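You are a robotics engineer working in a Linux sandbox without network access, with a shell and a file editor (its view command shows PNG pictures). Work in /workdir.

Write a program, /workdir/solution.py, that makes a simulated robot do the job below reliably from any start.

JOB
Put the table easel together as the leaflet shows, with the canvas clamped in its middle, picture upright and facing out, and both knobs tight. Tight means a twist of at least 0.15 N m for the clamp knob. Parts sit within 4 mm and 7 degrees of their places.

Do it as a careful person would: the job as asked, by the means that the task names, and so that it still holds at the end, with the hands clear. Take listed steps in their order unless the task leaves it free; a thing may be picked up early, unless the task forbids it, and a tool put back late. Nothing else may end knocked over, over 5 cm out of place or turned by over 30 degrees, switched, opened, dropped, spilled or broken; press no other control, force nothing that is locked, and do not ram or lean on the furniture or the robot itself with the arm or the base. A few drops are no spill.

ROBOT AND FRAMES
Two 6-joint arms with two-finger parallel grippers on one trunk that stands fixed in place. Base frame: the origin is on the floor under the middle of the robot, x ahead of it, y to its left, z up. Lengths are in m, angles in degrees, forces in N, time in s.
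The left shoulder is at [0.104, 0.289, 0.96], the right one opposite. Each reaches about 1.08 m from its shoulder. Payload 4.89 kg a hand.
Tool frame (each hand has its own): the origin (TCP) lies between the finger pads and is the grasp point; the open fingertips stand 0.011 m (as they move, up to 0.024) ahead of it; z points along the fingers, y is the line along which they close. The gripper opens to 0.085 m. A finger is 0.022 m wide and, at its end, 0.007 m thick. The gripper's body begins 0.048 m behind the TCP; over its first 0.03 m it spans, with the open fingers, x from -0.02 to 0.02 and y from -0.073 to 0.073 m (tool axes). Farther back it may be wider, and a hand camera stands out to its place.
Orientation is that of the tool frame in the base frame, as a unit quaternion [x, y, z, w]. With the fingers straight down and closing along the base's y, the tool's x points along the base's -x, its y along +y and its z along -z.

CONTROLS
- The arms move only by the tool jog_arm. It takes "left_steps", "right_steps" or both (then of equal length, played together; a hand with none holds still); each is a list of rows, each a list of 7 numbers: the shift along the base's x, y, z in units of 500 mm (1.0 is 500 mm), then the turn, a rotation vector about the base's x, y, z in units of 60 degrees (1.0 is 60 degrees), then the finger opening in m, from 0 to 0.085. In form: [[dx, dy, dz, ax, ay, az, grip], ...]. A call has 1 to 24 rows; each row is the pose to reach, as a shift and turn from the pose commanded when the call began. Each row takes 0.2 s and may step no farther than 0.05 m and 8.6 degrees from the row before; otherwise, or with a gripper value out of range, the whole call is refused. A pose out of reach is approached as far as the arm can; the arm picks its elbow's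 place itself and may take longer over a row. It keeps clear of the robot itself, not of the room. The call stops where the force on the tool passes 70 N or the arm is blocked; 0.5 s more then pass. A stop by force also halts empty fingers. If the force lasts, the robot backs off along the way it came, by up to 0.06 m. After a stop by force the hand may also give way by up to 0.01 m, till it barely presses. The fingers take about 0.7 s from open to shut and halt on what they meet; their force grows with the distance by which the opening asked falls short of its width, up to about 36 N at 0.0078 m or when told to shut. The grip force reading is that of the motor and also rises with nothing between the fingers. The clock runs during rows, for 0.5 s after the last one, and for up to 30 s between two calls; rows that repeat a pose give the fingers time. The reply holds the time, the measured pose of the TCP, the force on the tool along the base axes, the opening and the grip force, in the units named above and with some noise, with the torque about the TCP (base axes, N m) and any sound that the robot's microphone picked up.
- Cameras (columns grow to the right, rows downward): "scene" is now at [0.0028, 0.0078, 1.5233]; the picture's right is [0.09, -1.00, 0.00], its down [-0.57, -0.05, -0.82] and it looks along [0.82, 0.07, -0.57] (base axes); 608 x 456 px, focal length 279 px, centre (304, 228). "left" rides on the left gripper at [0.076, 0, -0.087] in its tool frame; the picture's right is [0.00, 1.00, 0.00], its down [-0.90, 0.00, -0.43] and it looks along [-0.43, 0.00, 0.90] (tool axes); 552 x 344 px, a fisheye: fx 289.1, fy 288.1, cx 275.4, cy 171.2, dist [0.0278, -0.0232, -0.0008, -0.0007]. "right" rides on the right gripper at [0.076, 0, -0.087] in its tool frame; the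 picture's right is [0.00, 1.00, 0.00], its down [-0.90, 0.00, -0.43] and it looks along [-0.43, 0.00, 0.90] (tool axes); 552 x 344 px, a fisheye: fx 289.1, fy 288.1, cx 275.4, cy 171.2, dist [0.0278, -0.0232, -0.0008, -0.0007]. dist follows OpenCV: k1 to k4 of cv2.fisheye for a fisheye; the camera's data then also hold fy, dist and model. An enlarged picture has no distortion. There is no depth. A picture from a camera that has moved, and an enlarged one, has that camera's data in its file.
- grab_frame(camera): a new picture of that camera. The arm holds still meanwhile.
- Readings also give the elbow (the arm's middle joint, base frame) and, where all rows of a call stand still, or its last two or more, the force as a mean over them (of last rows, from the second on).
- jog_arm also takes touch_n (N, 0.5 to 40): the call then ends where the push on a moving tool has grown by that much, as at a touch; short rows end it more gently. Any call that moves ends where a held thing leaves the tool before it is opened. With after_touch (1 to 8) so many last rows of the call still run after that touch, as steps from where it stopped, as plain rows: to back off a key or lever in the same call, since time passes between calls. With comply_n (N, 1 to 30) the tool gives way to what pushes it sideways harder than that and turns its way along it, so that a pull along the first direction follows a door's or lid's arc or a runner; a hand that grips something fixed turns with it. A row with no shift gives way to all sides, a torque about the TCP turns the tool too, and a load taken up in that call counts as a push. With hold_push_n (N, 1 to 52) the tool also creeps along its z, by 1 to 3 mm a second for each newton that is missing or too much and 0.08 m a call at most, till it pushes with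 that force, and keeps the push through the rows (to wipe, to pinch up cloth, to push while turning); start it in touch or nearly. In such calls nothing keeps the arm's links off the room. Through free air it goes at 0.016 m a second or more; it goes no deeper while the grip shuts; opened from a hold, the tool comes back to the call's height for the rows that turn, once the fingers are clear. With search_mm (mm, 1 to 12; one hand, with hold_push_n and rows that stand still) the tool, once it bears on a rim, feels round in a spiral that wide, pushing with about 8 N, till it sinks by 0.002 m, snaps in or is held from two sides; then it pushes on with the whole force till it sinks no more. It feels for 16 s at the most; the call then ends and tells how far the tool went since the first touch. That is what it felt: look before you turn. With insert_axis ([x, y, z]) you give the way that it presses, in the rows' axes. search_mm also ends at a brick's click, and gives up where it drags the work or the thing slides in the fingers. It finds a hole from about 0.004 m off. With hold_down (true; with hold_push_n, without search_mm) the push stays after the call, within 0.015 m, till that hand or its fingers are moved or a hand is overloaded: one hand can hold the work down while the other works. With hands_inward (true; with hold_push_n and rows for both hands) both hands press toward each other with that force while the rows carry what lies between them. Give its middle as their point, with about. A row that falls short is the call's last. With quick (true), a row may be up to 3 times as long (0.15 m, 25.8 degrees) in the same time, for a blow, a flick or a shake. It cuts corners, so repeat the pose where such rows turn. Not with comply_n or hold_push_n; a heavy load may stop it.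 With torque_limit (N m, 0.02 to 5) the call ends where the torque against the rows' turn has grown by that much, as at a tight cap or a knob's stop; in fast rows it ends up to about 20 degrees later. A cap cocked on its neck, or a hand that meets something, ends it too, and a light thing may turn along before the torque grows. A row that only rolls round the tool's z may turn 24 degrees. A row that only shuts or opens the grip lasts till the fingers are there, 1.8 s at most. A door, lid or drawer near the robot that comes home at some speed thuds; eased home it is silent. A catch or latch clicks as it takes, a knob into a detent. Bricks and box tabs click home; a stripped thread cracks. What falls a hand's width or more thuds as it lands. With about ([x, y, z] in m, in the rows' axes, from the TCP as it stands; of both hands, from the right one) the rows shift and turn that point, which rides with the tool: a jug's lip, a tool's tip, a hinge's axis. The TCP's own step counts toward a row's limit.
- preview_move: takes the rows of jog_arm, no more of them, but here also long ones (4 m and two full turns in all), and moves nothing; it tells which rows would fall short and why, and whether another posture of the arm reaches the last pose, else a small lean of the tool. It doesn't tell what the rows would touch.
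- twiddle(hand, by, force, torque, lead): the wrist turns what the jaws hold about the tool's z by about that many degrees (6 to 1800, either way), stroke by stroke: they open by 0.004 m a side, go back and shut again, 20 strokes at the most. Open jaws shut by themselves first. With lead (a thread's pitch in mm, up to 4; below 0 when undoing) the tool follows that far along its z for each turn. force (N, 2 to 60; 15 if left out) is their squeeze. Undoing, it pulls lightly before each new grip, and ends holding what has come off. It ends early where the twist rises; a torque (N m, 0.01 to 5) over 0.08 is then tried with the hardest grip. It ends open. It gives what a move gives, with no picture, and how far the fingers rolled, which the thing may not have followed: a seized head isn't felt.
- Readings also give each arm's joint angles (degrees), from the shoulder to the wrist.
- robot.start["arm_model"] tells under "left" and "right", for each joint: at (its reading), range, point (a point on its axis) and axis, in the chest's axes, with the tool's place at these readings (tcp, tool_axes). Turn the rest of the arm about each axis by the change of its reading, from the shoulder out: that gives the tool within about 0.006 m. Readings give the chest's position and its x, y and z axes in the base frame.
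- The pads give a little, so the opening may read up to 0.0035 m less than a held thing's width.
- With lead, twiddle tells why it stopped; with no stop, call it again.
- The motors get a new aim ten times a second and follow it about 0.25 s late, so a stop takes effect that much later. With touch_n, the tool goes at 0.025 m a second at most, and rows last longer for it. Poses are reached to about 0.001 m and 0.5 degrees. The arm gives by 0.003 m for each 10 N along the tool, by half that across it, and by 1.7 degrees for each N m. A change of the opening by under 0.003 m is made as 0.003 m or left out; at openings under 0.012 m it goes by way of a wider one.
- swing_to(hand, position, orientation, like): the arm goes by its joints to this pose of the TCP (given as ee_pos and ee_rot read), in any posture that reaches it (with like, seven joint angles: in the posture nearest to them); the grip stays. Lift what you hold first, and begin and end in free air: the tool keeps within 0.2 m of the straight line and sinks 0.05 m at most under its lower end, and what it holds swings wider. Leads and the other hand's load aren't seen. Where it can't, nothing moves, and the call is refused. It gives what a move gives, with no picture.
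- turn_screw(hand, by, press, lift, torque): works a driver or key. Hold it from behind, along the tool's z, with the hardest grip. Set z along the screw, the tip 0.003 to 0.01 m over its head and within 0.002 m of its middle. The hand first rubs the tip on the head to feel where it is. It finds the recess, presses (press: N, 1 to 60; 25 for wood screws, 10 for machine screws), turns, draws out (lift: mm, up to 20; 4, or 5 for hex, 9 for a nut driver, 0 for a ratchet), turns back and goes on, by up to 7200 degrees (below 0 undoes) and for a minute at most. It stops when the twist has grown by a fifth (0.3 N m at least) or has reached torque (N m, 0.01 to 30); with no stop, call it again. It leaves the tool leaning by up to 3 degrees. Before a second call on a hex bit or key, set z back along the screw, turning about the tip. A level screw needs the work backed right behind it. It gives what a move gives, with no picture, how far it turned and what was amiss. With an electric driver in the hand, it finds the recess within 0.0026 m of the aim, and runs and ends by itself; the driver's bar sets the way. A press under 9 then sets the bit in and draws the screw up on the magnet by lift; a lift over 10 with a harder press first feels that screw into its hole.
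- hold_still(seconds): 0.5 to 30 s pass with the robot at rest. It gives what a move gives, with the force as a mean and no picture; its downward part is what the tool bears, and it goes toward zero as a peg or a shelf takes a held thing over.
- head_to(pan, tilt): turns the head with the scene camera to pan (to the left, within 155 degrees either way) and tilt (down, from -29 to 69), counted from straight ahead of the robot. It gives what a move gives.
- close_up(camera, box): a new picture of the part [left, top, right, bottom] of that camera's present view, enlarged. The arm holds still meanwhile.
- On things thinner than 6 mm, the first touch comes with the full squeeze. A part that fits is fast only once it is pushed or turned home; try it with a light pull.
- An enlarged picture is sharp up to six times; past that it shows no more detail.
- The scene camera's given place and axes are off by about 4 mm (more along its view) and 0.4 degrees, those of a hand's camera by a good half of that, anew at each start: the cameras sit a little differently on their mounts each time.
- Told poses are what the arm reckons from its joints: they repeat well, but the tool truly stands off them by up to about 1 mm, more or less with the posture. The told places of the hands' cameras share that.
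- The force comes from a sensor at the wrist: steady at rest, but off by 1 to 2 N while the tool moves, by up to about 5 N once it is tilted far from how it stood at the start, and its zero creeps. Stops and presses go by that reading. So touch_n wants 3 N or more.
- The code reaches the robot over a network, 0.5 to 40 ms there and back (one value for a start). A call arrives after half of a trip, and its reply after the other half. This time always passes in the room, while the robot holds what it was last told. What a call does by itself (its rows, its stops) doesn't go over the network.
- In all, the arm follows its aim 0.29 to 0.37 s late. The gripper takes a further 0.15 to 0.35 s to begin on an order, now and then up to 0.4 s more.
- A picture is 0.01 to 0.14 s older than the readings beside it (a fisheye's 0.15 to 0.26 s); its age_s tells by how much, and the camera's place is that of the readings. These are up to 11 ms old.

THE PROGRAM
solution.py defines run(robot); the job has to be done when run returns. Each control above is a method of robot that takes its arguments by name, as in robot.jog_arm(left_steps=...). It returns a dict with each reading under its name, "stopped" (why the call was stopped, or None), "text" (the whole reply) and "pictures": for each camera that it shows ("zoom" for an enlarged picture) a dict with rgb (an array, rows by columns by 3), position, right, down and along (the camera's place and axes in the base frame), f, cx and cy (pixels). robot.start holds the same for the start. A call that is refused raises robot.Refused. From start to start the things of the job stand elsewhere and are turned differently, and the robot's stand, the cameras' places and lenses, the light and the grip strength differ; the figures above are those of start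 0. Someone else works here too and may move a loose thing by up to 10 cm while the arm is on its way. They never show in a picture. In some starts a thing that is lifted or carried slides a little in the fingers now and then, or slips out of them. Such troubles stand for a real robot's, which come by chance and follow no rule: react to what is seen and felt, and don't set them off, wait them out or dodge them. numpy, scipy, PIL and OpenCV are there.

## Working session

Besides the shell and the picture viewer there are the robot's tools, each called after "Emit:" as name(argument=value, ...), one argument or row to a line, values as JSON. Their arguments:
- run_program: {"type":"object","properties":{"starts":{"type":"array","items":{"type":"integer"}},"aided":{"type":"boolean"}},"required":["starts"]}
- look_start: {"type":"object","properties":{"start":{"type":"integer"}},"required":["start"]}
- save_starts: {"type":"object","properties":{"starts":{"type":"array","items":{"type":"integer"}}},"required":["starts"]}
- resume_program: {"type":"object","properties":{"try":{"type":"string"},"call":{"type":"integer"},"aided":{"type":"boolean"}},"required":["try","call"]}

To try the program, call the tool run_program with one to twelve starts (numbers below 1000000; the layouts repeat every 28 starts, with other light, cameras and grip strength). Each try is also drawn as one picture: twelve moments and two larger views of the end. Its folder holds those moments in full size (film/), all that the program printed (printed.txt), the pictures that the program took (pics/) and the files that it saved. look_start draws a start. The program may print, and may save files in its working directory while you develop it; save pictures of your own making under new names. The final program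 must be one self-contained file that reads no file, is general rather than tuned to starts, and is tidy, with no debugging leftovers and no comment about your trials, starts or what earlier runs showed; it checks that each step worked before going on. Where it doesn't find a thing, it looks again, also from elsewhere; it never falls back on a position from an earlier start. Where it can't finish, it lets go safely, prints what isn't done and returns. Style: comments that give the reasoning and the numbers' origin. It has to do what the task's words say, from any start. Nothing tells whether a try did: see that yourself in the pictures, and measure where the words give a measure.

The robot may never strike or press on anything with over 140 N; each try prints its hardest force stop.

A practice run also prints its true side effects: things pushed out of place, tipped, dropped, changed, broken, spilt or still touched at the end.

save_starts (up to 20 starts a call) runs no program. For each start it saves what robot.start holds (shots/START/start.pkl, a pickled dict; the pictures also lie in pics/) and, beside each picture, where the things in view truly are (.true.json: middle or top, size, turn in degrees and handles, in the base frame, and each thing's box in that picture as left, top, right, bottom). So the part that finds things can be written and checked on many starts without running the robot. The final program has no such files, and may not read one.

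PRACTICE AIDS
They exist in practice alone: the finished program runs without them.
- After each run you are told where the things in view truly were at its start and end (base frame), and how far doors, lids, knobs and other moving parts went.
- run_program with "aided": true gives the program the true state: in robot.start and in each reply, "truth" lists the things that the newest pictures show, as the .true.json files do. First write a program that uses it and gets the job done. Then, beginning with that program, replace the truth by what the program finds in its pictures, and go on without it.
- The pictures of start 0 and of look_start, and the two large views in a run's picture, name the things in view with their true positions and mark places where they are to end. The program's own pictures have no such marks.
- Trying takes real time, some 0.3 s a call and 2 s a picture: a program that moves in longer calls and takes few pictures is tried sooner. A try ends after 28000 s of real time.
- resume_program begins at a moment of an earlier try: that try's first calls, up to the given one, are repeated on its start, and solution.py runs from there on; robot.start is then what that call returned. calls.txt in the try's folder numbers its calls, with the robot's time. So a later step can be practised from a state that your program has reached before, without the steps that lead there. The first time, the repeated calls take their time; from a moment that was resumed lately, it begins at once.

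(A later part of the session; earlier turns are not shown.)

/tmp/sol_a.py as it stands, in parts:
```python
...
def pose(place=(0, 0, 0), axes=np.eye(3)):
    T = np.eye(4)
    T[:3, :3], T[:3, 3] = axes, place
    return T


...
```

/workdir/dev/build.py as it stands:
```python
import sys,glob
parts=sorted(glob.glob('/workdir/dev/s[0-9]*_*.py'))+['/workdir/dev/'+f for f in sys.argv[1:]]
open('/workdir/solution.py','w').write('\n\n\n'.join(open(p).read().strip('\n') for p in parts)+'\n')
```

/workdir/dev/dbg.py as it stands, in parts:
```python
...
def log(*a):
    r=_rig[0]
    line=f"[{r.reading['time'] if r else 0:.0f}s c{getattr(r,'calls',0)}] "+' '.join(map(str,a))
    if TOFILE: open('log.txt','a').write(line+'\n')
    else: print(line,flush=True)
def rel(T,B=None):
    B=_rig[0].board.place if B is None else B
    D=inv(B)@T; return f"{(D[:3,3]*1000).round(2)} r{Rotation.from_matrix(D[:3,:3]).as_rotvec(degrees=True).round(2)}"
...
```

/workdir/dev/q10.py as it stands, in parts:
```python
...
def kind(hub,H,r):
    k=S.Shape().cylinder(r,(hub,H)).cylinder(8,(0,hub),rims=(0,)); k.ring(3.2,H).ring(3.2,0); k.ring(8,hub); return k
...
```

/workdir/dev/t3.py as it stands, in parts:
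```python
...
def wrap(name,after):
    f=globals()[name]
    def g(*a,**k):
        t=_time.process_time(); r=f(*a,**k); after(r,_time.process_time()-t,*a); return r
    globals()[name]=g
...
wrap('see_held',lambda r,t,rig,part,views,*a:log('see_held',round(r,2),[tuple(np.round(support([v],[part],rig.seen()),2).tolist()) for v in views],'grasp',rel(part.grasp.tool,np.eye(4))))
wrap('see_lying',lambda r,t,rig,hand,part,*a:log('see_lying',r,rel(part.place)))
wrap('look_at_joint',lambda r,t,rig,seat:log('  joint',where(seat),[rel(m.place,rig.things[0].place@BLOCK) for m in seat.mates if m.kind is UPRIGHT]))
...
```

View /workdir/pics/m.png

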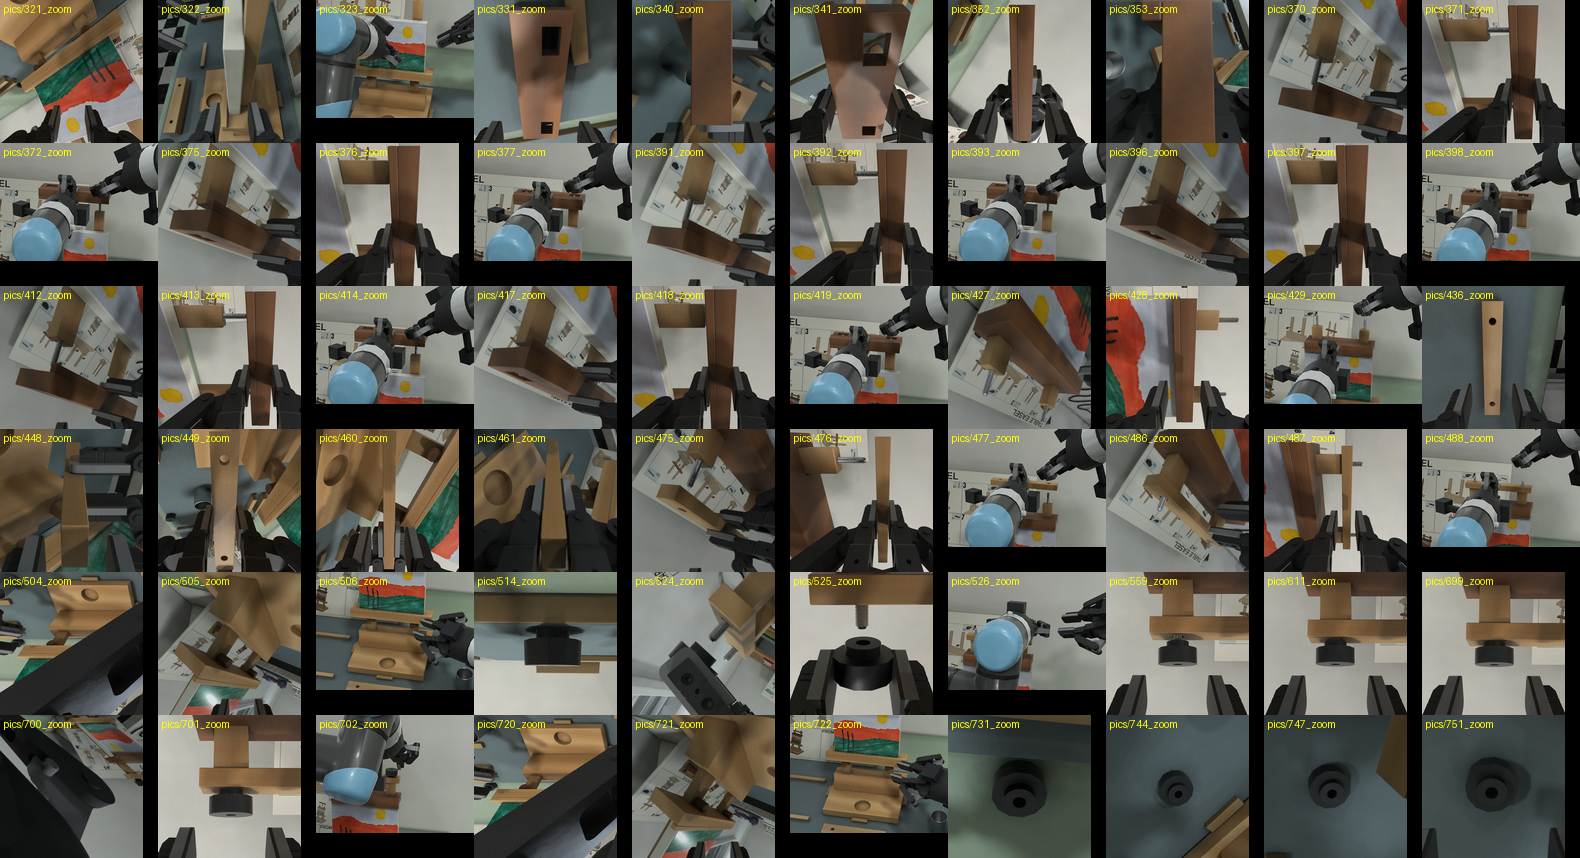

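```bash
cd /workdir/dev; cat t5.py; echo ----; tail -5 t3.py; grep -c . t3.py; ls /workdir/runs | tail -30 | tr '\n' ' '; head -3 /workdir/runs/034*/log.txt 2>/dev/null | head
```

```text
wrap('sweep',lambda r,t,*a:log('  sweep',r))
wrap('height_on_stud',lambda r,t,rig,seat,h:log('  on stud',round(r,2),'to_go',round(seat.to_go)))
_tw=[]
def _twr(rig,hand,axis):
    return round(float((rig.reading[hand+'_ft_torque']+np.cross((rig.tool(hand)-axis)[:3,3],rig.force(hand)))@axis[:3,2]),2)
def _sw(r,t,rig,hand,axis,deg,mm): _tw.append((_twr(rig,hand,axis),rig.force(hand)@axis[:3,:3]))
wrap('swing',_sw)
_stroke=stroke
def stroke(rig,seat,hand,degrees):
    axis=seat.place(); z=_twr(rig,hand,axis); F=rig.force(hand)@axis[:3,:3]; _tw.clear()
    try: return _stroke(rig,seat,hand,degrees)
    finally: log('  stroke',round(degrees),'to_go',round(seat.to_go),'tw',seat.twists and round(seat.twists[-1],2),[round(t-z,2) for t,_ in _tw],'un',round(_twr(rig,hand,axis)-z,2),_tw and (_tw[-1][1]-F).round(1))
_k=[0]
def _pi(r,t,rig,seat):
    log('DONE',seat.part.kind.name,f'cpu {t:.0f}')
    if SAVE: save_state(rig,f'state{_k[0]}.pkl')
    _k[0]+=1
wrap('put_in',_pi)
wrap('survey',lambda r,t,rig:save_state(rig))
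wrap('set_down',lambda r,t,rig,p,*a:log('set_down',rel(p.place)))
wrap('press_pegs',lambda r,t,*a:log('pressed pegs'))
wrap('pegs_are_home',lambda r,t,rig:log('pegs home',r,[rel(p.place,p.seat.place()) for p in rig.easel if p.kind is PEG],'base',rel(rig.easel[0].place)))
_fe=find_easel; _sup=support
def find_easel(rig):
    global support
    def support(*a):
        r=_sup(*a); log('   easel support',round(r[0],2),r[1],rel(rig.easel[0].place)); return r
    try: _fe(rig)
    finally: support=_sup
    log('find_easel',rel(rig.easel[0].place))
_plan=Rig.plan
def plan(self,hand,start,end,slack):
    t=_time.process_time(); r=_plan(self,hand,start,end,slack)
    if r is None: log('NOPLAN',hand,slack,f'{_time.process_time()-t:.0f}s')
    return r
Rig.plan=plan
----
    return r
Rig.play=play
def from_truth(name,centre,yaw,tilt):
    k={'canvas clamp':CLAMP,'clamp knob':KNOB,'rinsing cup':CUP}[name]
    return Thing(k,pose(centre)@turn(Z,yaw+90)@turn(Y,tilt)@pose(-k.middle))
37
035_start1013 035_start1017 035_start1018 035_start1021 035_start1028 035_start1032 035_start1033 035_start1035 036_start16 036_start20 036_start3 036_start5 036_start9 037_start1010 037_start12 037_start16 037_start18 037_start20 037_start3 037_start9 038_start2016 038_start2017 038_start2018 038_start2019 038_start2022 038_start2023 038_start2024 038_start2027 038_start2030 038_start2043 ==> /workdir/runs/034_start101/log.txt <==
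[173s c65] saved state.pkl
[173s c65] == usable upright {'left': [0.3, 0.5, 1.23, 1.24], 'right': [0.3, 0.5, 0.97, 1.0]} 0.0s
[173s c65] pick ('left', np.float64(0.022), '[-14.65   0.   118.93] r[  0. 105.   0.]', array([0., 0., 1.]), 'skew', 0, 'passes', 0) 0.0s

==> /workdir/runs/034_start102/log.txt <==
[127s c46] saved state.pkl
[127s c46] == usable upright {'left': [0.3, 0.5, 1.35], 'right': [0.3, 0.5, 1.09, 1.12]} 0.0s
[127s c46] pick ('left', np.float64(0.022), '[-14.65   0.   118.93] r[  0. 105.   0.]', array([0., 0., 1.]), 'skew', 0, 'passes', 0) 0.0s
```

```bash
cd /workdir/dev; cat > t14.py <<'E'
_print=print
def print(*a,**k):
    log(*a); _print(*a,**k)
wrap('examine',lambda r,t,rig,part,g,e:log('examine',part.kind.name,e,round(r[0],2),rel(r[1]@pose(part.kind.middle))))
wrap('is_mouth',lambda r,t,*a:log('is_mouth',r))
E
sed -i 's/else: print(line,flush=True)/else: __import__("builtins").print(line,flush=True)/' dbg.py
sed -i "s/log('see_lying',r,rel(part.place))/log('see_lying',rel(part.place))/" t3.py
python3 build.py dbg.py t3.py t5.py t14.py; cd ..; PYTHONPATH=.:$PYTHONPATH python3 -c "import solution; print('ok')"; df -h /workdir | tail -1; du -sh runs; nproc
```

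```text
ok
/dev/vda        252G  9.7G   72G  12% /
8.0G	runs
2
```

Emit:
run_program(
  starts=[2016,2018,3036,3039,3040,3041,3042,3043,3045,3046,3047,3050],
  aided=true,
)

```text
start 2016: the program ran to its end; ended at 2070 s after 978 calls; force stops 0; side effects: none; picture: runs/039_start2016/film.png
truly, at the start (base frame, m): easel upright middle [0.785, 0.406, 0.757], turned -90.0 degrees; ledge peg middle [0.665, 0.251, 0.768], turned -90.0 degrees; easel upright middle [0.785, 0.346, 0.757], turned -90.0 degrees; ledge peg middle [0.665, 0.151, 0.768], turned -90.0 degrees; easel ledge middle [0.755, 0.477, 0.753], turned 0.0 degrees; painted canvas middle [0.895, -0.079, 0.807], turned -90.0 degrees; canvas clamp middle [0.754, -0.134, 0.753], turned -106.0 degrees; easel top rail middle [0.755, 0.566, 0.748], turned 0.0 degrees; rinsing cup middle [0.737, 0.008, 0.763], turned -155.0 degrees; clamp knob middle [0.637, -0.103, 0.75], turned 14.0 degrees; clamp knob middle [0.966, -0.073, 0.738], turned 163.0 degrees; easel base middle [0.822, 0.201, 0.776], turned -90.0 degrees; easel parts board middle [0.785, 0.201, 0.75], turned -90.0 degrees; manikin hand middle [0.755, -0.284, 0.764], turned -90.0 degrees
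truly, at the end (base frame, m): easel upright middle [0.856, 0.255, 0.916], turned -90.0 degrees; ledge peg middle [0.838, 0.253, 0.846], turned 86.0 degrees; easel upright middle [0.857, 0.146, 0.919], turned -90.0 degrees; ledge peg middle [0.838, 0.144, 0.849], turned 86.0 degrees; easel ledge middle [0.839, 0.199, 0.866], turned -90.0 degrees; painted canvas middle [0.844, 0.198, 0.936], turned -90.0 degrees; canvas clamp middle [0.864, 0.202, 1.002], turned -90.0 degrees; easel top rail middle [0.881, 0.204, 1.046], turned -90.0 degrees; rinsing cup middle [0.762, 0.196, 0.776], turned 41.0 degrees; clamp knob middle [0.883, 0.149, 1.061], turned -14.0 degrees; clamp knob middle [0.883, 0.258, 1.059], turned 91.0 degrees; manikin waist middle [0.673, -0.379, 0.751], turned -90.0 degrees; manikin upper arm middle [0.755, -0.414, 0.776], turned -90.0 degrees; manikin upper arm middle [0.755, -0.644, 0.776], turned -90.0 degrees
Setback: the upright didn't go in.
Setback: the upright didn't go in.
Setback: the right arm fell short.
Setback: the right arm fell short.
Setback: the knob didn't go in.
The easel is put together, and both knobs are tight.

start 2018: the program ran to its end; ended at 2015 s after 945 calls; force stops 0; side effects: none; picture: runs/039_start2018/film.png
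truly, at the start (base frame, m): easel upright middle [0.785, 0.406, 0.757], turned -90.0 degrees; ledge peg middle [0.665, 0.251, 0.768], turned -90.0 degrees; easel upright middle [0.785, 0.346, 0.757], turned -90.0 degrees; ledge peg middle [0.665, 0.151, 0.768], turned -90.0 degrees; easel ledge middle [0.755, 0.477, 0.753], turned 0.0 degrees; painted canvas middle [0.895, -0.079, 0.807], turned -90.0 degrees; canvas clamp middle [0.769, -0.083, 0.75], turned -90.0 degrees; easel top rail middle [0.755, 0.566, 0.748], turned 0.0 degrees; rinsing cup middle [0.835, -0.055, 0.763], turned -163.0 degrees; clamp knob middle [0.695, 0.051, 0.75], turned 75.0 degrees; manikin hand middle [0.755, -0.284, 0.764], turned -90.0 degrees; manikin waist middle [0.673, -0.379, 0.751], turned -90.0 degrees; manikin forearm middle [0.755, -0.349, 0.77], turned -90.0 degrees
truly, at the end (base frame, m): easel upright middle [0.858, 0.256, 0.916], turned -90.0 degrees; ledge peg middle [0.84, 0.256, 0.845], turned 87.0 degrees; easel upright middle [0.858, 0.146, 0.916], turned -90.0 degrees; ledge peg middle [0.839, 0.146, 0.845], turned 85.0 degrees; easel ledge middle [0.84, 0.201, 0.864], turned -90.0 degrees; painted canvas middle [0.846, 0.202, 0.934], turned -90.0 degrees; canvas clamp middle [0.866, 0.2, 1.001], turned -90.0 degrees; easel top rail middle [0.883, 0.201, 1.044], turned -90.0 degrees; rinsing cup middle [0.763, 0.202, 0.774], turned 75.0 degrees; clamp knob middle [0.884, 0.146, 1.058], turned 38.0 degrees; clamp knob middle [0.885, 0.255, 1.058], turned 163.0 degrees; manikin waist middle [0.673, -0.379, 0.751], turned -90.0 degrees; manikin upper arm middle [0.755, -0.414, 0.776], turned -90.0 degrees; manikin upper arm middle [0.755, -0.644, 0.776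], turned -90.0 degrees
Setback: the left hand didn't get the knob.
The easel is put together, and both knobs are tight.

start 3036: the program ran to its end; ended at 2130 s after 989 calls; force stops 0; side effects: none; picture: runs/039_start3036/film.png
truly, at the start (base frame, m): easel upright middle [0.885, 0.356, 0.757], turned -90.0 degrees; ledge peg middle [0.765, 0.201, 0.768], turned -90.0 degrees; easel upright middle [0.885, 0.296, 0.757], turned -90.0 degrees; ledge peg middle [0.765, 0.101, 0.768], turned -90.0 degrees; easel ledge middle [0.855, 0.427, 0.753], turned 0.0 degrees; painted canvas middle [0.995, -0.129, 0.807], turned -90.0 degrees; canvas clamp middle [0.796, -0.103, 0.75], turned -176.0 degrees; easel top rail middle [0.855, 0.516, 0.748], turned 0.0 degrees; rinsing cup middle [0.787, -0.227, 0.763], turned -116.0 degrees; clamp knob middle [0.897, -0.187, 0.75], turned -5.0 degrees; clamp knob middle [0.949, -0.12, 0.75], turned -138.0 degrees; manikin hand middle [0.855, -0.334, 0.764], turned -90.0 degrees; manikin waist middle [0.773, -0.429, 0.751], turned -90.0 degrees; manikin forearm middle [0.855, -0.399, 0.77], turned -90.0 degrees; manikin hips middle [0.955, -0.324, 0.777], turned -90.0 degrees; manikin upper arm middle [0.855, -0.464, 0.776], turned -90.0 degrees
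truly, at the end (base frame, m): easel upright middle [0.958, 0.204, 0.916], turned -91.0 degrees; ledge peg middle [0.94, 0.204, 0.845], turned 84.0 degrees; easel upright middle [0.957, 0.094, 0.916], turned -91.0 degrees; ledge peg middle [0.939, 0.094, 0.845], turned 84.0 degrees; easel ledge middle [0.94, 0.15, 0.864], turned -91.0 degrees; painted canvas middle [0.946, 0.15, 0.934], turned -91.0 degrees; canvas clamp middle [0.966, 0.148, 1.001], turned -91.0 degrees; easel top rail middle [0.983, 0.15, 1.044], turned -91.0 degrees; rinsing cup middle [0.864, 0.15, 0.774], turned -79.0 degrees; clamp knob middle [0.983, 0.094, 1.058], turned 172.0 degrees; clamp knob middle [0.985, 0.203, 1.058], turned -98.0 degrees
Setback: the upright didn't go in.
Setback: the left arm fell short.
The easel is put together, and both knobs are tight.

start 3039: the program ran to its end; ended at 2125 s after 1012 calls; force stops 0; side effects: none; picture: runs/039_start3039/film.png
truly, at the start (base frame, m): easel upright middle [0.785, 0.356, 0.757], turned -90.0 degrees; ledge peg middle [0.665, 0.201, 0.768], turned -90.0 degrees; easel upright middle [0.785, 0.296, 0.757], turned -90.0 degrees; ledge peg middle [0.665, 0.101, 0.768], turned -90.0 degrees; easel ledge middle [0.755, 0.427, 0.753], turned 0.0 degrees; painted canvas middle [0.895, -0.129, 0.807], turned -90.0 degrees; canvas clamp middle [0.747, -0.153, 0.75], turned 94.0 degrees; easel top rail middle [0.755, 0.516, 0.748], turned 0.0 degrees; rinsing cup middle [0.661, -0.228, 0.763], turned 127.0 degrees; clamp knob middle [0.663, -0.161, 0.75], turned 142.0 degrees; clamp knob middle [0.958, -0.08, 0.743], turned 50.0 degrees; manikin hand middle [0.755, -0.334, 0.764], turned -90.0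 degrees; manikin forearm middle [0.755, -0.399, 0.77], turned -90.0 degrees; manikin waist middle [0.673, -0.429, 0.751], turned -90.0 degrees; manikin hips middle [0.855, -0.324, 0.777], turned -90.0 degrees; manikin upper arm middle [0.755, -0.464, 0.776], turned -90.0 degrees
truly, at the end (base frame, m): easel upright middle [0.859, 0.205, 0.916], turned -91.0 degrees; ledge peg middle [0.841, 0.205, 0.845], turned 99.0 degrees; easel upright middle [0.857, 0.095, 0.916], turned -90.0 degrees; ledge peg middle [0.839, 0.096, 0.845], turned 100.0 degrees; easel ledge middle [0.841, 0.151, 0.864], turned -91.0 degrees; painted canvas middle [0.846, 0.151, 0.933], turned -91.0 degrees; canvas clamp middle [0.866, 0.15, 1.001], turned -91.0 degrees; easel top rail middle [0.882, 0.15, 1.044], turned -90.0 degrees; rinsing cup middle [0.765, 0.151, 0.774], turned -79.0 degrees; clamp knob middle [0.883, 0.095, 1.058], turned 128.0 degrees; clamp knob middle [0.885, 0.204, 1.058], turned 83.0 degrees; manikin waist middle [0.673, -0.429, 0.751], turned -90.0 degrees; manikin upper arm middle [0.755, -0.464, 0.776], turned -90.0 degrees; manikin forearm middle [0.755, -0.399, 0.77], turned -90.0 degrees
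Setback: the knob didn't go in.
Setback: the knob didn't go in.
Setback: the cup slipped out of the fingers.
The easel is put together, and both knobs are tight.

start 3040: the program ran to its end; ended at 2401 s after 1129 calls; force stops 0; side effects: none; picture: runs/039_start3040/film.png
truly, at the start (base frame, m): easel upright middle [0.835, 0.406, 0.757], turned -90.0 degrees; ledge peg middle [0.715, 0.251, 0.768], turned -90.0 degrees; easel upright middle [0.835, 0.346, 0.757], turned -90.0 degrees; ledge peg middle [0.715, 0.151, 0.768], turned -90.0 degrees; easel ledge middle [0.805, 0.477, 0.753], turned 0.0 degrees; painted canvas middle [0.945, -0.079, 0.807], turned -90.0 degrees; canvas clamp middle [0.775, -0.028, 0.75], turned -94.0 degrees; easel top rail middle [0.805, 0.566, 0.748], turned 0.0 degrees; rinsing cup middle [0.693, -0.094, 0.763], turned 16.0 degrees; clamp knob middle [0.951, 0.051, 0.75], turned 34.0 degrees; clamp knob middle [0.823, -0.188, 0.75], turned -102.0 degrees; manikin hand middle [0.805, -0.284, 0.764], turned -90.0 degrees; easel base middle [0.872, 0.201, 0.776], turned -90.0 degrees; easel parts board middle [0.835, 0.201, 0.75], turned -90.0 degrees; manikin waist middle [0.723, -0.379, 0.751], turned -90.0 degrees; manikin forearm middle [0.805, -0.349, 0.77], turned -90.0 degrees
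truly, at the end (base frame, m): easel upright middle [0.906, 0.257, 0.916], turned -90.0 degrees; ledge peg middle [0.888, 0.257, 0.845], turned 85.0 degrees; easel upright middle [0.906, 0.147, 0.916], turned 90.0 degrees; ledge peg middle [0.888, 0.147, 0.845], turned 85.0 degrees; easel ledge middle [0.889, 0.203, 0.864], turned -90.0 degrees; painted canvas middle [0.894, 0.202, 0.934], turned -90.0 degrees; canvas clamp middle [0.914, 0.202, 1.001], turned -90.0 degrees; easel top rail middle [0.931, 0.203, 1.044], turned -89.0 degrees; rinsing cup middle [0.813, 0.202, 0.774], turned -77.0 degrees; clamp knob middle [0.932, 0.257, 1.058], turned 54.0 degrees; clamp knob middle [0.933, 0.148, 1.058], turned -132.0 degrees; manikin waist middle [0.723, -0.379, 0.751], turned -90.0 degrees
Setback: the upright slipped out of the fingers.
Setback: the left hand didn't get the upright.
Setback: the left hand didn't get the upright.
Setback: the left hand didn't get the upright.
Setback: the left hand didn't get the upright.
Setback: the left hand didn't get the upright.
Setback: the left hand didn't get the upright.
Setback: the left hand didn't get the upright.
Setback: the left hand didn't get the upright.
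Setback: the left hand didn't get the upright.
The easel is put together, and both knobs are tight.

start 3041: the program ran to its end; ended at 1996 s after 924 calls; force stops 0; side effects: none; picture: runs/039_start3041/film.png
truly, at the start (base frame, m): easel upright middle [0.785, 0.306, 0.757], turned -90.0 degrees; ledge peg middle [0.665, 0.151, 0.768], turned -90.0 degrees; easel upright middle [0.785, 0.246, 0.757], turned -90.0 degrees; ledge peg middle [0.665, 0.051, 0.768], turned -90.0 degrees; easel ledge middle [0.755, 0.377, 0.753], turned 0.0 degrees; painted canvas middle [0.895, -0.179, 0.807], turned -90.0 degrees; canvas clamp middle [0.84, -0.219, 0.75], turned 88.0 degrees; easel top rail middle [0.755, 0.466, 0.748], turned 0.0 degrees; rinsing cup middle [0.728, -0.236, 0.763], turned 19.0 degrees; clamp knob middle [0.663, -0.22, 0.75], turned -96.0 degrees; clamp knob middle [0.972, -0.114, 0.738], turned -120.0 degrees; manikin hand middle [0.755, -0.384, 0.764], turned -90.0 degrees; easel base middle [0.822, 0.101, 0.776], turned -90.0 degrees; easel parts board middle [0.785, 0.101, 0.75], turned -90.0 degrees; manikin forearm middle [0.755, -0.449, 0.77], turned -90.0 degrees; manikin waist middle [0.673, -0.479, 0.751], turned -90.0 degrees
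truly, at the end (base frame, m): easel upright middle [0.857, 0.155, 0.916], turned -90.0 degrees; ledge peg middle [0.839, 0.155, 0.845], turned 105.0 degrees; easel upright middle [0.857, 0.045, 0.916], turned -90.0 degrees; ledge peg middle [0.839, 0.045, 0.845], turned 109.0 degrees; easel ledge middle [0.84, 0.101, 0.864], turned -90.0 degrees; painted canvas middle [0.845, 0.1, 0.934], turned -90.0 degrees; canvas clamp middle [0.865, 0.1, 1.001], turned -90.0 degrees; easel top rail middle [0.882, 0.101, 1.044], turned -90.0 degrees; rinsing cup middle [0.763, 0.1, 0.774], turned -119.0 degrees; clamp knob middle [0.884, 0.045, 1.058], turned -95.0 degrees; clamp knob middle [0.884, 0.155, 1.058], turned 93.0 degrees; manikin waist middle [0.673, -0.479, 0.751], turned -90.0 degrees; manikin upper arm middle [0.755, -0.514, 0.776], turned -90.0 degrees; manikin forearm middle [0.755, -0.449, 0.77], turned -90.0 degrees; manikin hand middle [0.755, -0.384, 0.764], turned -90.0 degrees
Setback: the upright didn't go in.
Setback: the top rail slipped out of the fingers.
The easel is put together, and both knobs are tight.

start 3042: the program ran to its end; ended at 1896 s after 935 calls; force stops 0; side effects: none; picture: runs/039_start3042/film.png
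truly, at the start (base frame, m): easel upright middle [0.885, 0.306, 0.757], turned -90.0 degrees; ledge peg middle [0.765, 0.151, 0.768], turned -90.0 degrees; easel upright middle [0.885, 0.246, 0.757], turned -90.0 degrees; ledge peg middle [0.765, 0.051, 0.768], turned -90.0 degrees; easel ledge middle [0.855, 0.377, 0.753], turned 0.0 degrees; painted canvas middle [0.995, -0.179, 0.807], turned -90.0 degrees; canvas clamp middle [0.85, -0.125, 0.75], turned -138.0 degrees; easel top rail middle [0.855, 0.466, 0.748], turned 0.0 degrees; rinsing cup middle [0.769, -0.291, 0.763], turned 63.0 degrees; clamp knob middle [0.96, -0.046, 0.75], turned -110.0 degrees; clamp knob middle [0.823, -0.232, 0.75], turned -15.0 degrees
truly, at the end (base frame, m): easel upright middle [0.957, 0.156, 0.916], turned -91.0 degrees; ledge peg middle [0.939, 0.157, 0.845], turned -101.0 degrees; easel upright middle [0.955, 0.046, 0.916], turned -91.0 degrees; ledge peg middle [0.937, 0.046, 0.845], turned -101.0 degrees; easel ledge middle [0.939, 0.102, 0.864], turned -91.0 degrees; painted canvas middle [0.944, 0.102, 0.933], turned -91.0 degrees; canvas clamp middle [0.964, 0.101, 1.0], turned -91.0 degrees; easel top rail middle [0.981, 0.102, 1.044], turned -91.0 degrees; rinsing cup middle [0.862, 0.103, 0.774], turned -70.0 degrees; clamp knob middle [0.984, 0.155, 1.058], turned 84.0 degrees; clamp knob middle [0.981, 0.046, 1.058], turned -33.0 degrees; manikin waist middle [0.773, -0.479, 0.751], turned -90.0 degrees
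The easel is put together, and both knobs are tight.

start 3043: the program ran to its end; ended at 1927 s after 905 calls; force stops 0; side effects: none; picture: runs/039_start3043/film.png
truly, at the start (base frame, m): easel upright middle [0.835, 0.306, 0.757], turned -90.0 degrees; ledge peg middle [0.715, 0.151, 0.768], turned -90.0 degrees; easel upright middle [0.835, 0.246, 0.757], turned -90.0 degrees; ledge peg middle [0.715, 0.051, 0.768], turned -90.0 degrees; easel ledge middle [0.805, 0.377, 0.753], turned 0.0 degrees; painted canvas middle [0.945, -0.179, 0.807], turned -90.0 degrees; canvas clamp middle [0.85, -0.085, 0.753], turned -129.0 degrees; easel top rail middle [0.805, 0.466, 0.748], turned 0.0 degrees; rinsing cup middle [0.712, -0.294, 0.763], turned 69.0 degrees; clamp knob middle [0.721, -0.183, 0.75], turned -78.0 degrees; manikin hand middle [0.805, -0.384, 0.764], turned -90.0 degrees; manikin forearm middle [0.805, -0.449, 0.77], turned -90.0 degrees; manikin hips middle [0.905, -0.374, 0.777], turned -90.0 degrees; manikin waist middle [0.723, -0.479, 0.751], turned -90.0 degrees; manikin thigh middle [0.905, -0.451, 0.788], turned -90.0 degrees; manikin upper arm middle [0.805, -0.514, 0.776], turned -90.0 degrees
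truly, at the end (base frame, m): easel upright middle [0.909, 0.156, 0.916], turned -91.0 degrees; ledge peg middle [0.891, 0.157, 0.845], turned -94.0 degrees; easel upright middle [0.907, 0.046, 0.916], turned -91.0 degrees; ledge peg middle [0.889, 0.047, 0.845], turned -94.0 degrees; easel ledge middle [0.891, 0.101, 0.864], turned -91.0 degrees; painted canvas middle [0.896, 0.102, 0.934], turned -91.0 degrees; canvas clamp middle [0.916, 0.101, 1.001], turned -91.0 degrees; easel top rail middle [0.933, 0.102, 1.044], turned -91.0 degrees; rinsing cup middle [0.815, 0.103, 0.774], turned -154.0 degrees; clamp knob middle [0.934, 0.046, 1.058], turned -98.0 degrees; clamp knob middle [0.935, 0.156, 1.058], turned 105.0 degrees; manikin waist middle [0.723, -0.479, 0.751], turned -90.0 degrees
The easel is put together, and both knobs are tight.

start 3045: the program ran to its end; ended at 2290 s after 798 calls; force stops 0; side effects: none; picture: runs/039_start3045/film.png
truly, at the start (base frame, m): easel upright middle [0.785, 0.306, 0.757], turned -90.0 degrees; ledge peg middle [0.665, 0.151, 0.768], turned -90.0 degrees; easel upright middle [0.785, 0.246, 0.757], turned -90.0 degrees; ledge peg middle [0.665, 0.051, 0.768], turned -90.0 degrees; easel ledge middle [0.755, 0.377, 0.753], turned 0.0 degrees; painted canvas middle [0.895, -0.179, 0.807], turned -90.0 degrees; canvas clamp middle [0.786, -0.169, 0.753], turned -90.0 degrees; easel top rail middle [0.755, 0.466, 0.748], turned 0.0 degrees; rinsing cup middle [0.647, -0.234, 0.763], turned 10.0 degrees; clamp knob middle [0.764, -0.052, 0.75], turned 73.0 degrees; clamp knob middle [0.964, -0.106, 0.738], turned 11.0 degrees; manikin hand middle [0.755, -0.384, 0.764], turned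 -90.0 degrees; manikin waist middle [0.673, -0.479, 0.751], turned -90.0 degrees; manikin forearm middle [0.755, -0.449, 0.77], turned -90.0 degrees; manikin hips middle [0.855, -0.374, 0.777], turned -90.0 degrees; manikin upper arm middle [0.755, -0.514, 0.776], turned -90.0 degrees
truly, at the end (base frame, m): easel upright middle [0.857, 0.155, 0.916], turned -90.0 degrees; ledge peg middle [0.839, 0.155, 0.845], turned 116.0 degrees; easel upright middle [0.858, 0.045, 0.916], turned -90.0 degrees; ledge peg middle [0.84, 0.046, 0.845], turned 116.0 degrees; easel ledge middle [0.84, 0.101, 0.864], turned -90.0 degrees; painted canvas middle [0.845, 0.1, 0.933], turned -89.0 degrees; canvas clamp middle [0.967, 0.188, 0.757], turned -89.0 degrees; easel top rail middle [0.755, 0.466, 0.748], turned 0.0 degrees; rinsing cup middle [0.647, -0.234, 0.763], turned 10.0 degrees; clamp knob middle [0.764, -0.052, 0.75], turned 73.0 degrees; clamp knob middle [0.964, -0.106, 0.738], turned 11.0 degrees; manikin waist middle [0.673, -0.479, 0.751], turned -90.0 degrees; manikin upper arm middle [0.755, -0.514, 0.776], turned -90.0 degrees; manikin forearm middle [0.755, -0.449, 0.77], turned -90.0 degrees; manikin hand middle [0.755, -0.384, 0.764], turned -90.0 degrees
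truly, parts that move: dryer switch slides from 0 (shut) to 13 (open) mm: 0 at the start, 0 to 0 on the way, 0 at the end
Setback: the clamp slipped out of the fingers.
Setback: the clamp wasn't found.
Setback: the left hand didn't get the clamp.
Setback: the left hand didn't get the clamp.
Setback: the left hand didn't get the clamp.
Setback: the left hand didn't get the clamp.
Setback: the left hand didn't get the clamp.
Setback: the left hand didn't get the clamp.
Setback: the left hand didn't get the clamp.
Setback: the left hand didn't get the clamp.
Setback: the left hand didn't get the clamp.
Not finished: the clamp couldn't be put in. Still to be fitted: top rail, clamp, cup, knob, knob.

start 3046: the program ran to its end; ended at 1910 s after 890 calls; force stops 0; side effects: none; picture: runs/039_start3046/film.png
truly, at the start (base frame, m): easel upright middle [0.835, 0.356, 0.757], turned -90.0 degrees; ledge peg middle [0.715, 0.201, 0.768], turned -90.0 degrees; easel upright middle [0.835, 0.296, 0.757], turned -90.0 degrees; ledge peg middle [0.715, 0.101, 0.768], turned -90.0 degrees; easel ledge middle [0.805, 0.427, 0.753], turned 0.0 degrees; painted canvas middle [0.945, -0.129, 0.807], turned -90.0 degrees; canvas clamp middle [0.835, -0.027, 0.75], turned 42.0 degrees; easel top rail middle [0.805, 0.516, 0.748], turned 0.0 degrees; rinsing cup middle [0.728, -0.235, 0.763], turned -45.0 degrees; clamp knob middle [0.843, -0.237, 0.75], turned -34.0 degrees; clamp knob middle [0.729, -0.107, 0.75], turned -65.0 degrees; manikin hand middle [0.805, -0.334, 0.764], turned -90.0 degrees; manikin waist middle [0.723, -0.429, 0.751], turned -90.0 degrees; manikin forearm middle [0.805, -0.399, 0.77], turned -90.0 degrees
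truly, at the end (base frame, m): easel upright middle [0.907, 0.206, 0.916], turned -91.0 degrees; ledge peg middle [0.889, 0.206, 0.845], turned -107.0 degrees; easel upright middle [0.905, 0.097, 0.916], turned -91.0 degrees; ledge peg middle [0.887, 0.097, 0.845], turned -110.0 degrees; easel ledge middle [0.889, 0.152, 0.864], turned -91.0 degrees; painted canvas middle [0.894, 0.151, 0.934], turned -91.0 degrees; canvas clamp middle [0.914, 0.151, 1.001], turned -91.0 degrees; easel top rail middle [0.931, 0.151, 1.044], turned -91.0 degrees; rinsing cup middle [0.812, 0.152, 0.774], turned 179.0 degrees; clamp knob middle [0.932, 0.096, 1.058], turned 37.0 degrees; clamp knob middle [0.933, 0.205, 1.058], turned -52.0 degrees; manikin waist middle [0.723, -0.429, 0.751], turned -90.0 degrees
Setback: the top rail slipped out of the fingers.
The easel is put together, and both knobs are tight.

start 3047: the program ran to its end; ended at 2255 s after 1129 calls; force stops 0; side effects: none; picture: runs/039_start3047/film.png
truly, at the start (base frame, m): easel upright middle [0.785, 0.306, 0.757], turned -90.0 degrees; ledge peg middle [0.665, 0.151, 0.768], turned -90.0 degrees; easel upright middle [0.785, 0.246, 0.757], turned -90.0 degrees; ledge peg middle [0.665, 0.051, 0.768], turned -90.0 degrees; easel ledge middle [0.755, 0.377, 0.753], turned 0.0 degrees; painted canvas middle [0.895, -0.179, 0.807], turned -90.0 degrees; canvas clamp middle [0.759, -0.132, 0.753], turned -64.0 degrees; easel top rail middle [0.755, 0.466, 0.748], turned 0.0 degrees; rinsing cup middle [0.849, -0.087, 0.763], turned -178.0 degrees; clamp knob middle [0.661, -0.233, 0.75], turned 39.0 degrees; clamp knob middle [0.634, -0.083, 0.75], turned -13.0 degrees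; easel parts board middle [0.785, 0.101, 0.75], turned -90.0 degrees; manikin hand middle [0.755, -0.384, 0.764], turned -90.0 degrees; easel base middle [0.822, 0.101, 0.776], turned -90.0 degrees
truly, at the end (base frame, m): easel upright middle [0.859, 0.157, 0.916], turned -90.0 degrees; ledge peg middle [0.841, 0.157, 0.845], turned 95.0 degrees; easel upright middle [0.859, 0.047, 0.916], turned -90.0 degrees; ledge peg middle [0.841, 0.047, 0.845], turned 95.0 degrees; easel ledge middle [0.841, 0.102, 0.864], turned -90.0 degrees; painted canvas middle [0.847, 0.102, 0.934], turned -90.0 degrees; canvas clamp middle [0.867, 0.102, 1.001], turned -90.0 degrees; easel top rail middle [0.883, 0.103, 1.044], turned -90.0 degrees; rinsing cup middle [0.765, 0.101, 0.774], turned 63.0 degrees; clamp knob middle [0.885, 0.047, 1.058], turned 47.0 degrees; clamp knob middle [0.885, 0.157, 1.058], turned -44.0 degrees; manikin waist middle [0.673, -0.479, 0.751], turned -90.0 degrees; manikin upper arm middle [0.755, -0.514, 0.776], turned -90.0 degrees; manikin forearm middle [0.755, -0.449, 0.77], turned -90.0 degrees; manikin hand middle [0.755, -0.384, 0.764], turned -90.0 degrees
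Setback: the upright isn't home.
The easel is put together, and both knobs are tight.

start 3050: the program ran to its end; ended at 2141 s after 1017 calls; force stops 0; side effects: none; picture: runs/039_start3050/film.png
truly, at the start (base frame, m): easel upright middle [0.835, 0.406, 0.757], turned -90.0 degrees; ledge peg middle [0.715, 0.251, 0.768], turned -90.0 degrees; easel upright middle [0.835, 0.346, 0.757], turned -90.0 degrees; ledge peg middle [0.715, 0.151, 0.768], turned -90.0 degrees; easel ledge middle [0.805, 0.477, 0.753], turned 0.0 degrees; painted canvas middle [0.945, -0.079, 0.807], turned -90.0 degrees; canvas clamp middle [1.026, -0.047, 0.745], turned -98.0 degrees; easel top rail middle [0.805, 0.566, 0.748], turned 0.0 degrees; rinsing cup middle [0.771, -0.105, 0.763], turned -132.0 degrees; clamp knob middle [0.681, -0.124, 0.75], turned -171.0 degrees; clamp knob middle [0.701, -0.198, 0.75], turned -24.0 degrees; easel parts board middle [0.835, 0.201, 0.75], turned -90.0 degrees; easel base middle [0.872, 0.201, 0.776], turned -90.0 degrees
truly, at the end (base frame, m): easel upright middle [0.907, 0.256, 0.916], turned -90.0 degrees; ledge peg middle [0.889, 0.257, 0.845], turned 100.0 degrees; easel upright middle [0.906, 0.147, 0.916], turned -90.0 degrees; ledge peg middle [0.888, 0.146, 0.845], turned 92.0 degrees; easel ledge middle [0.889, 0.202, 0.864], turned -90.0 degrees; painted canvas middle [0.895, 0.203, 0.934], turned -90.0 degrees; canvas clamp middle [0.915, 0.201, 1.001], turned -90.0 degrees; easel top rail middle [0.931, 0.202, 1.044], turned -90.0 degrees; rinsing cup middle [0.813, 0.203, 0.774], turned -10.0 degrees; clamp knob middle [0.933, 0.146, 1.058], turned -147.0 degrees; clamp knob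 middle [0.933, 0.256, 1.058], turned -7.0 degrees; manikin waist middle [0.723, -0.379, 0.751], turned -90.0 degrees
Setback: the canvas isn't home.
Setback: the clamp isn't home.
The easel is put together, and both knobs are tight.
```

```bash
cd /workdir/runs; grep -n -A75 "DONE canvas" 039_start3045/log.txt | cut -c1-230
```

```text
108:[625s c272] DONE canvas cpu 15
109-[625s c272] saved state5.pkl
110-[625s c272] == usable clamp {'left': [0.0, 0.0], 'right': [0.0, 0.0]} 0.0s
111-[625s c272] pick ('left', np.float64(0.049), '[-8.2  33.38 26.59] r[119.27 119.27 -15.7 ]', array([0., 0., 1.]), 'skew', 0, 'passes', 1) 6.7s
112-[649s c279] see_lying [   8.48 -269.57    7.12] r[0.1  0.18 0.05]
113-[655s c282] take True left 0.0489 29.1 [0.1  0.   0.32] r[-0.    0.27  0.  ]
114-[668s c288] see_held 0.9 [(0.85, 233.0), (0.92, 429.0)] grasp [-7.46 33.78 26.09] r[119.88 119.25 -15.65]
115-[676s c291] take True right 0.0228 30.0 [ 0.45  0.   -0.48] r[0.   0.12 0.  ]
116-[680s c293] handed to right [ -34.85 -222.49   86.77] r[-26.68   7.85 108.79]
117-[700s c299] STOP jog_arm stopped in row 7 (right hand): the held thing left the tool; the commanded pose is now the measured one
118-[700s c299] SOUND heard thud
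119-[701s c299] Setback: the clamp slipped out of the fingers.
120-[714s c305]    easel support 0.81 611 [ 1.21 -0.72 -0.24] r[ 0.03 -0.27  0.37]
121-[714s c305] find_easel [ 0.87 -1.1  -0.2 ] r[ 0.01 -0.24  0.32]
122-[722s c309] examine clamp True 0.24 [  -0.82 -278.18   -2.27] r[2.49 8.86 1.32]
123-[747s c318] examine clamp False 0.49 [-195.21 -323.52   67.44] r[80.64 47.21 96.42]
124-[844s c346] examine clamp False 0 [304.59 122.65  22.17] r[ 50.64 100.7  -24.86]
125-[873s c358] examine clamp False 0.49 [-183.62  -34.72   15.58] r[-134.53   -0.4   118.61]
126-[912s c370] examine clamp False 0 [207.18 164.82 110.8 ] r[ -89.42   -1.72 -155.57]
127-[947s c379] examine clamp False 0.4 [159.97 283.77  20.23] r[-169.19   -2.11   56.4 ]
128-[985s c388] examine clamp False 0 [171.53 306.07  35.21] r[ 145.62    1.79 -104.14]
129-[1025s c398] examine clamp False 0 [  29.81 -439.07   98.58] r[-73.01 -75.69 -67.87]
130-[1064s c407] examine clamp False 0 [-181.28 -525.97   22.33] r[ 133.94   -3.4  -117.63]
131-[1103s c418] examine clamp False 0 [-134.63  384.16   30.22] r[153.5  -34.15   7.29]
132-[1145s c428] examine clamp False 0.28 [-129.4  -444.38   48.56] r[ 17.22 -36.44 -77.08]
133-[1237s c458] examine clamp False 0 [197.24 173.57  87.02] r[-0.86 43.58  1.02]
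134-[1277s c467] examine clamp False 0 [-160.1   444.01   41.97] r[-51.64  25.42  48.89]
135-[1317s c476] examine clamp False 0.58 [166.21 234.88  33.67] r[  -1.35 -106.79    3.27]
136-[1317s c476] Setback: the clamp wasn't found.
137-[1344s c480]    easel support 0.81 611 [ 1.2  -0.7  -0.23] r[ 0.03 -0.27  0.37]
138-[1344s c480] find_easel [ 0.87 -1.1  -0.2 ] r[ 0.01 -0.24  0.32]
139-[1367s c489] examine clamp False 0.48 [ 344.82 -323.09   17.47] r[ 1.33 66.55  2.18]
140-[1400s c498] examine clamp False 0 [ -34.05 -438.11   31.8 ] r[-85.2   89.73  57.35]
141-[1451s c514] examine clamp False 0 [193.34  81.29 105.23] r[-6.17 53.27 -9.88]
142-[1494s c524] examine clamp False 0.33 [-217.3  -185.43    3.56] r[179.34  -0.27  -0.22]
143-[1533s c533] examine clamp False 0 [-207.47 -127.6     3.72] r[ 19.82  -0.04 178.9 ]
144-[1601s c552] examine clamp False 0.56 [-183.28  158.16   13.37] r[ 1.16 85.35  1.28]
145-[1639s c561] examine clamp False 0.62 [162.82 282.94  22.38] r[ -99.28    3.79 -147.49]
146-[1675s c570] examine clamp False 0.43 [153.34 290.09  26.51] r[164.22  -3.83 -66.48]
147-[1713s c580] examine clamp False 0 [ -53.63 -396.04   67.93] r[65.34 -6.6   9.61]
148-[1748s c589] examine clamp False 0 [ -38.77 -445.47   30.87] r[-73.4   78.52  67.47]
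149-[1800s c606] examine clamp False 0 [210.18  68.96  96.79] r[-129.81   -4.09  124.38]
150-[1836s c616] examine clamp False 0 [-183.63 -474.74   58.02] r[-73.84 -73.5   66.4 ]
151-[1871s c627] examine clamp False 0.22 [-64.84 387.14  14.78] r[-16.53  14.94  49.45]
152-[1910s c640] examine clamp False 0 [196.08 226.13  76.33] r[-119.18   -4.21  133.87]
153-[1945s c651] examine clamp False 0.25 [-172.57  395.12   35.43] r[-29.25 -15.66 -54.85]
154-[1982s c660] examine clamp False 0 [186.86 223.38  75.89] r[-130.99   -1.74 -121.04]
155-[2008s c665] == usable clamp {'left': [0.0, 0.0], 'right': [0.0, 0.0]} 0.0s
156-[2008s c665] pick ('left', np.float64(0.016), '[19.1 -0.   8. ] r[ 69.28 -69.28 -69.28]', array([0., 0., 1.]), 'skew', 0, 'passes', 1) 0.6s
157-[2022s c668] see_lying [156.1  286.49  27.96] r[ -99.97    3.7  -147.15]
158-[2029s c672] take False left 0.03 0.1 
159-[2031s c673] Setback: the left hand didn't get the clamp.
160-[2037s c676]    easel support 0.81 610 [ 1.26 -0.71 -0.24] r[ 0.04 -0.27  0.39]
161-[2037s c676] find_easel [ 0.87 -1.1  -0.2 ] r[ 0.01 -0.24  0.32]
162-[2045s c680] examine clamp True 0.73 [163.66 288.04  -1.09] r[105.99  12.26 131.76]
163-[2045s c680] == usable clamp {'left': [0.0, 0.0], 'right': [0.0, 0.0]} 0.0s
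164-[2045s c680] pick ('left', np.float64(0.016), '[28.8  62.08  8.  ] r[-61.52 -80.18  80.18]', array([0., 0., 1.]), 'skew', 0, 'passes', 1) 1.2s
165-[2053s c683] see_lying [160.6  288.88   5.52] r[106.49  13.87 133.05]
166-[2061s c687] take False left 0.03 0.1 
167-[2062s c688] Setback: the left hand didn't get the clamp.
168-[2069s c691]    easel support 0.81 610 [ 1.31 -0.71 -0.22] r[ 0.04 -0.26  0.38]
169-[2069s c691] find_easel [ 0.87 -1.1  -0.2 ] r[ 0.01 -0.24  0.32]
170-[2078s c695] examine clamp True 0.79 [163.89 287.35  -0.35] r[103.05  13.11 132.63]
171-[2078s c695] == usable clamp {'left': [0.0, 0.0], 'right': [0.0, 0.0]} 0.0s
172-[2078s c695] pick ('left', np.float64(0.016), '[28.8  47.88  8.  ] r[-61.52 -80.18  80.18]', array([0., 0., 1.]), 'skew', 0, 'passes', 1) 0.9s
173-[2083s c698] see_lying [160.46 289.58   5.48] r[104.77  14.27 133.57]
174-[2090s c702] take False left 0.03 0.0 
175-[2092s c703] Setback: the left hand didn't get the clamp.
176-[2099s c706]    easel support 0.81 610 [ 1.21 -0.79 -0.23] r[ 0.04 -0.28  0.38]
177-[2099s c706] find_easel [ 0.87 -1.1  -0.2 ] r[ 0.01 -0.24  0.32]
178-[2107s c710] examine clamp True 0.78 [163.84 288.05  -0.49] r[103.68  12.83 132.48]
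179-[2107s c710] == usable clamp {'left': [0.0, 0.0], 'right': [0.0, 0.0]} 0.0s
180-[2107s c710] pick ('left', np.float64(0.016), '[24.94 61.04  8.  ] r[-61.52 -80.18  80.18]', array([0., 0., 1.]), 'skew', 0, 'passes', 1) 0.7s
181-[2112s c713] see_lying [160.56 283.11   2.9 ] r[105.33  13.73 133.71]
182-[2119s c717] take False left 0.03 0.1 
183-[2121s c718] Setback: the left hand didn't get the clamp.
```

```bash
cd /workdir/runs; grep -n -B6 -A42 "upright slipped" 039_start3040/log.txt | cut -c1-230
```

```text
6-[146s c55] == usable upright {'left': [0.3, 0.5], 'right': [0.31, 0.53, 0.84, 0.86]} 0.0s
7-[146s c55] pick ('left', np.float64(0.022), '[-14.65   0.   118.93] r[  0. 105.   0.]', array([0., 0., 1.]), 'skew', 0, 'passes', 0) 0.0s
8-[153s c58] see_lying [-150.    145.3    15.09] r[-0.01 89.88  0.  ]
9-[159s c61] take True left 0.022 22.3 [0.57 0.   0.06] r[ 0.   -0.09  0.  ]
10-[170s c66] STOP jog_arm stopped in row 2 (left hand): the held thing left the tool; the commanded pose is now the measured one
11-[170s c66] SOUND heard thud
12:[174s c66] Setback: the upright slipped out of the fingers.
13-[184s c71]    easel support 0.78 460 [ 0.1  -0.3   0.12] r[ 0.02 -0.14 -0.02]
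14-[184s c71] find_easel [0. 0. 0.] r[0. 0. 0.]
15-[192s c75] examine upright True 0.73 [ -8.2  160.96  21.18] r[-15.8   89.34 -22.56]
16-[192s c75] == usable upright {'left': [0.3, 0.5], 'right': [0.31, 0.53, 0.84, 0.86]} 0.0s
17-[192s c75] pick ('left', np.float64(0.022), '[-15.62   0.   205.19] r[ 0. 75.  0.]', array([0., 0., 1.]), 'skew', 0, 'passes', 1) 5.8s
18-[207s c78] see_lying [-156.32  172.28   20.74] r[-12.28  89.67 -18.7 ]
19-[215s c82] take False left 0.036 0.1 
20-[217s c83] Setback: the left hand didn't get the upright.
21-[223s c86]    easel support 0.78 460 [ 0.15 -0.25  0.11] r[ 0.01 -0.13 -0.02]
22-[223s c86] find_easel [0. 0. 0.] r[0. 0. 0.]
23-[231s c90] examine upright True 0.74 [ -5.59 158.4   20.61] r[-16.53  89.22 -22.75]
24-[231s c90] == usable upright {'left': [0.3, 0.5], 'right': [0.31, 0.53, 0.84, 0.86]} 0.1s
25-[231s c90] pick ('left', np.float64(0.022), '[-15.62   0.   184.65] r[  0. 105.   0.]', array([0., 0., 1.]), 'skew', 0, 'passes', 1) 0.6s
26-[237s c93] see_lying [-153.56  169.51   21.1 ] r[-13.94  89.75 -20.24]
27-[245s c97] take False left 0.036 0.1 
28-[246s c98] Setback: the left hand didn't get the upright.
29-[253s c101]    easel support 0.78 460 [ 0.16 -0.29  0.11] r[ 0.02 -0.13  0.01]
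30-[253s c101] find_easel [0. 0. 0.] r[0. 0. 0.]
31-[261s c105] examine upright True 0.74 [ -6.01 155.18  20.8 ] r[-17.05  89.09 -23.12]
32-[261s c105] == usable upright {'left': [0.3, 0.5], 'right': [0.31, 0.53, 0.84, 0.86]} 0.0s
33-[261s c105] pick ('left', np.float64(0.022), '[-16.17   0.   151.56] r[ 0. 90.  0.]', array([0., 0., 1.]), 'skew', 0, 'passes', 1) 0.4s
34-[267s c108] see_lying [-152.92  165.42   20.07] r[-13.94  89.07 -19.85]
35-[274s c112] take False left 0.036 0.1 
36-[276s c113] Setback: the left hand didn't get the upright.
37-[282s c116]    easel support 0.78 460 [ 0.2  -0.27  0.12] r[ 0.01 -0.13 -0.02]
38-[282s c116] find_easel [0. 0. 0.] r[0. 0. 0.]
39-[290s c120] examine upright True 0.77 [-25.89 152.03  20.26] r[-18.73  88.84 -24.38]
40-[290s c120] == usable upright {'left': [0.3, 0.5], 'right': [0.31, 0.53, 0.84, 0.86]} 0.0s
41-[290s c120] pick ('left', np.float64(0.022), '[-19.48   0.   160.79] r[ 0. 75.  0.]', array([-0.12,  0.24,  0.96]), 'skew', 0, 'passes', 1) 0.4s
42-[296s c123] see_lying [-175.15  161.44   20.19] r[-17.52  89.07 -23.1 ]
43-[303s c127] take False left 0.0364 0.0 
44-[305s c128] Setback: the left hand didn't get the upright.
45-[311s c131]    easel support 0.78 460 [ 0.09 -0.28  0.12] r[ 0.01 -0.13 -0.02]
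46-[311s c131] find_easel [0. 0. 0.] r[0. 0. 0.]
47-[319s c135] examine upright True 0.77 [-25.44 146.36  19.99] r[-17.78  88.99 -23.04]
48-[319s c135] == usable upright {'left': [0.3, 0.5], 'right': [0.31, 0.53, 0.84, 0.86]} 0.0s
49-[319s c135] pick ('left', np.float64(0.022), '[-16.17   0.   151.56] r[ 0. 90.  0.]', array([0., 0., 1.]), 'skew', 0, 'passes', 1) 0.4s
50-[323s c138] see_lying [-172.33  155.52   19.62] r[-14.46  89.35 -19.66]
51-[331s c142] take False left 0.036 0.0 
52-[333s c143] Setback: the left hand didn't get the upright.
53-[338s c146]    easel support 0.79 460 [ 0.18 -0.27  0.12] r[ 0.01 -0.13 -0.02]
54-[338s c146] find_easel [0. 0. 0.] r[0. 0. 0.]
```

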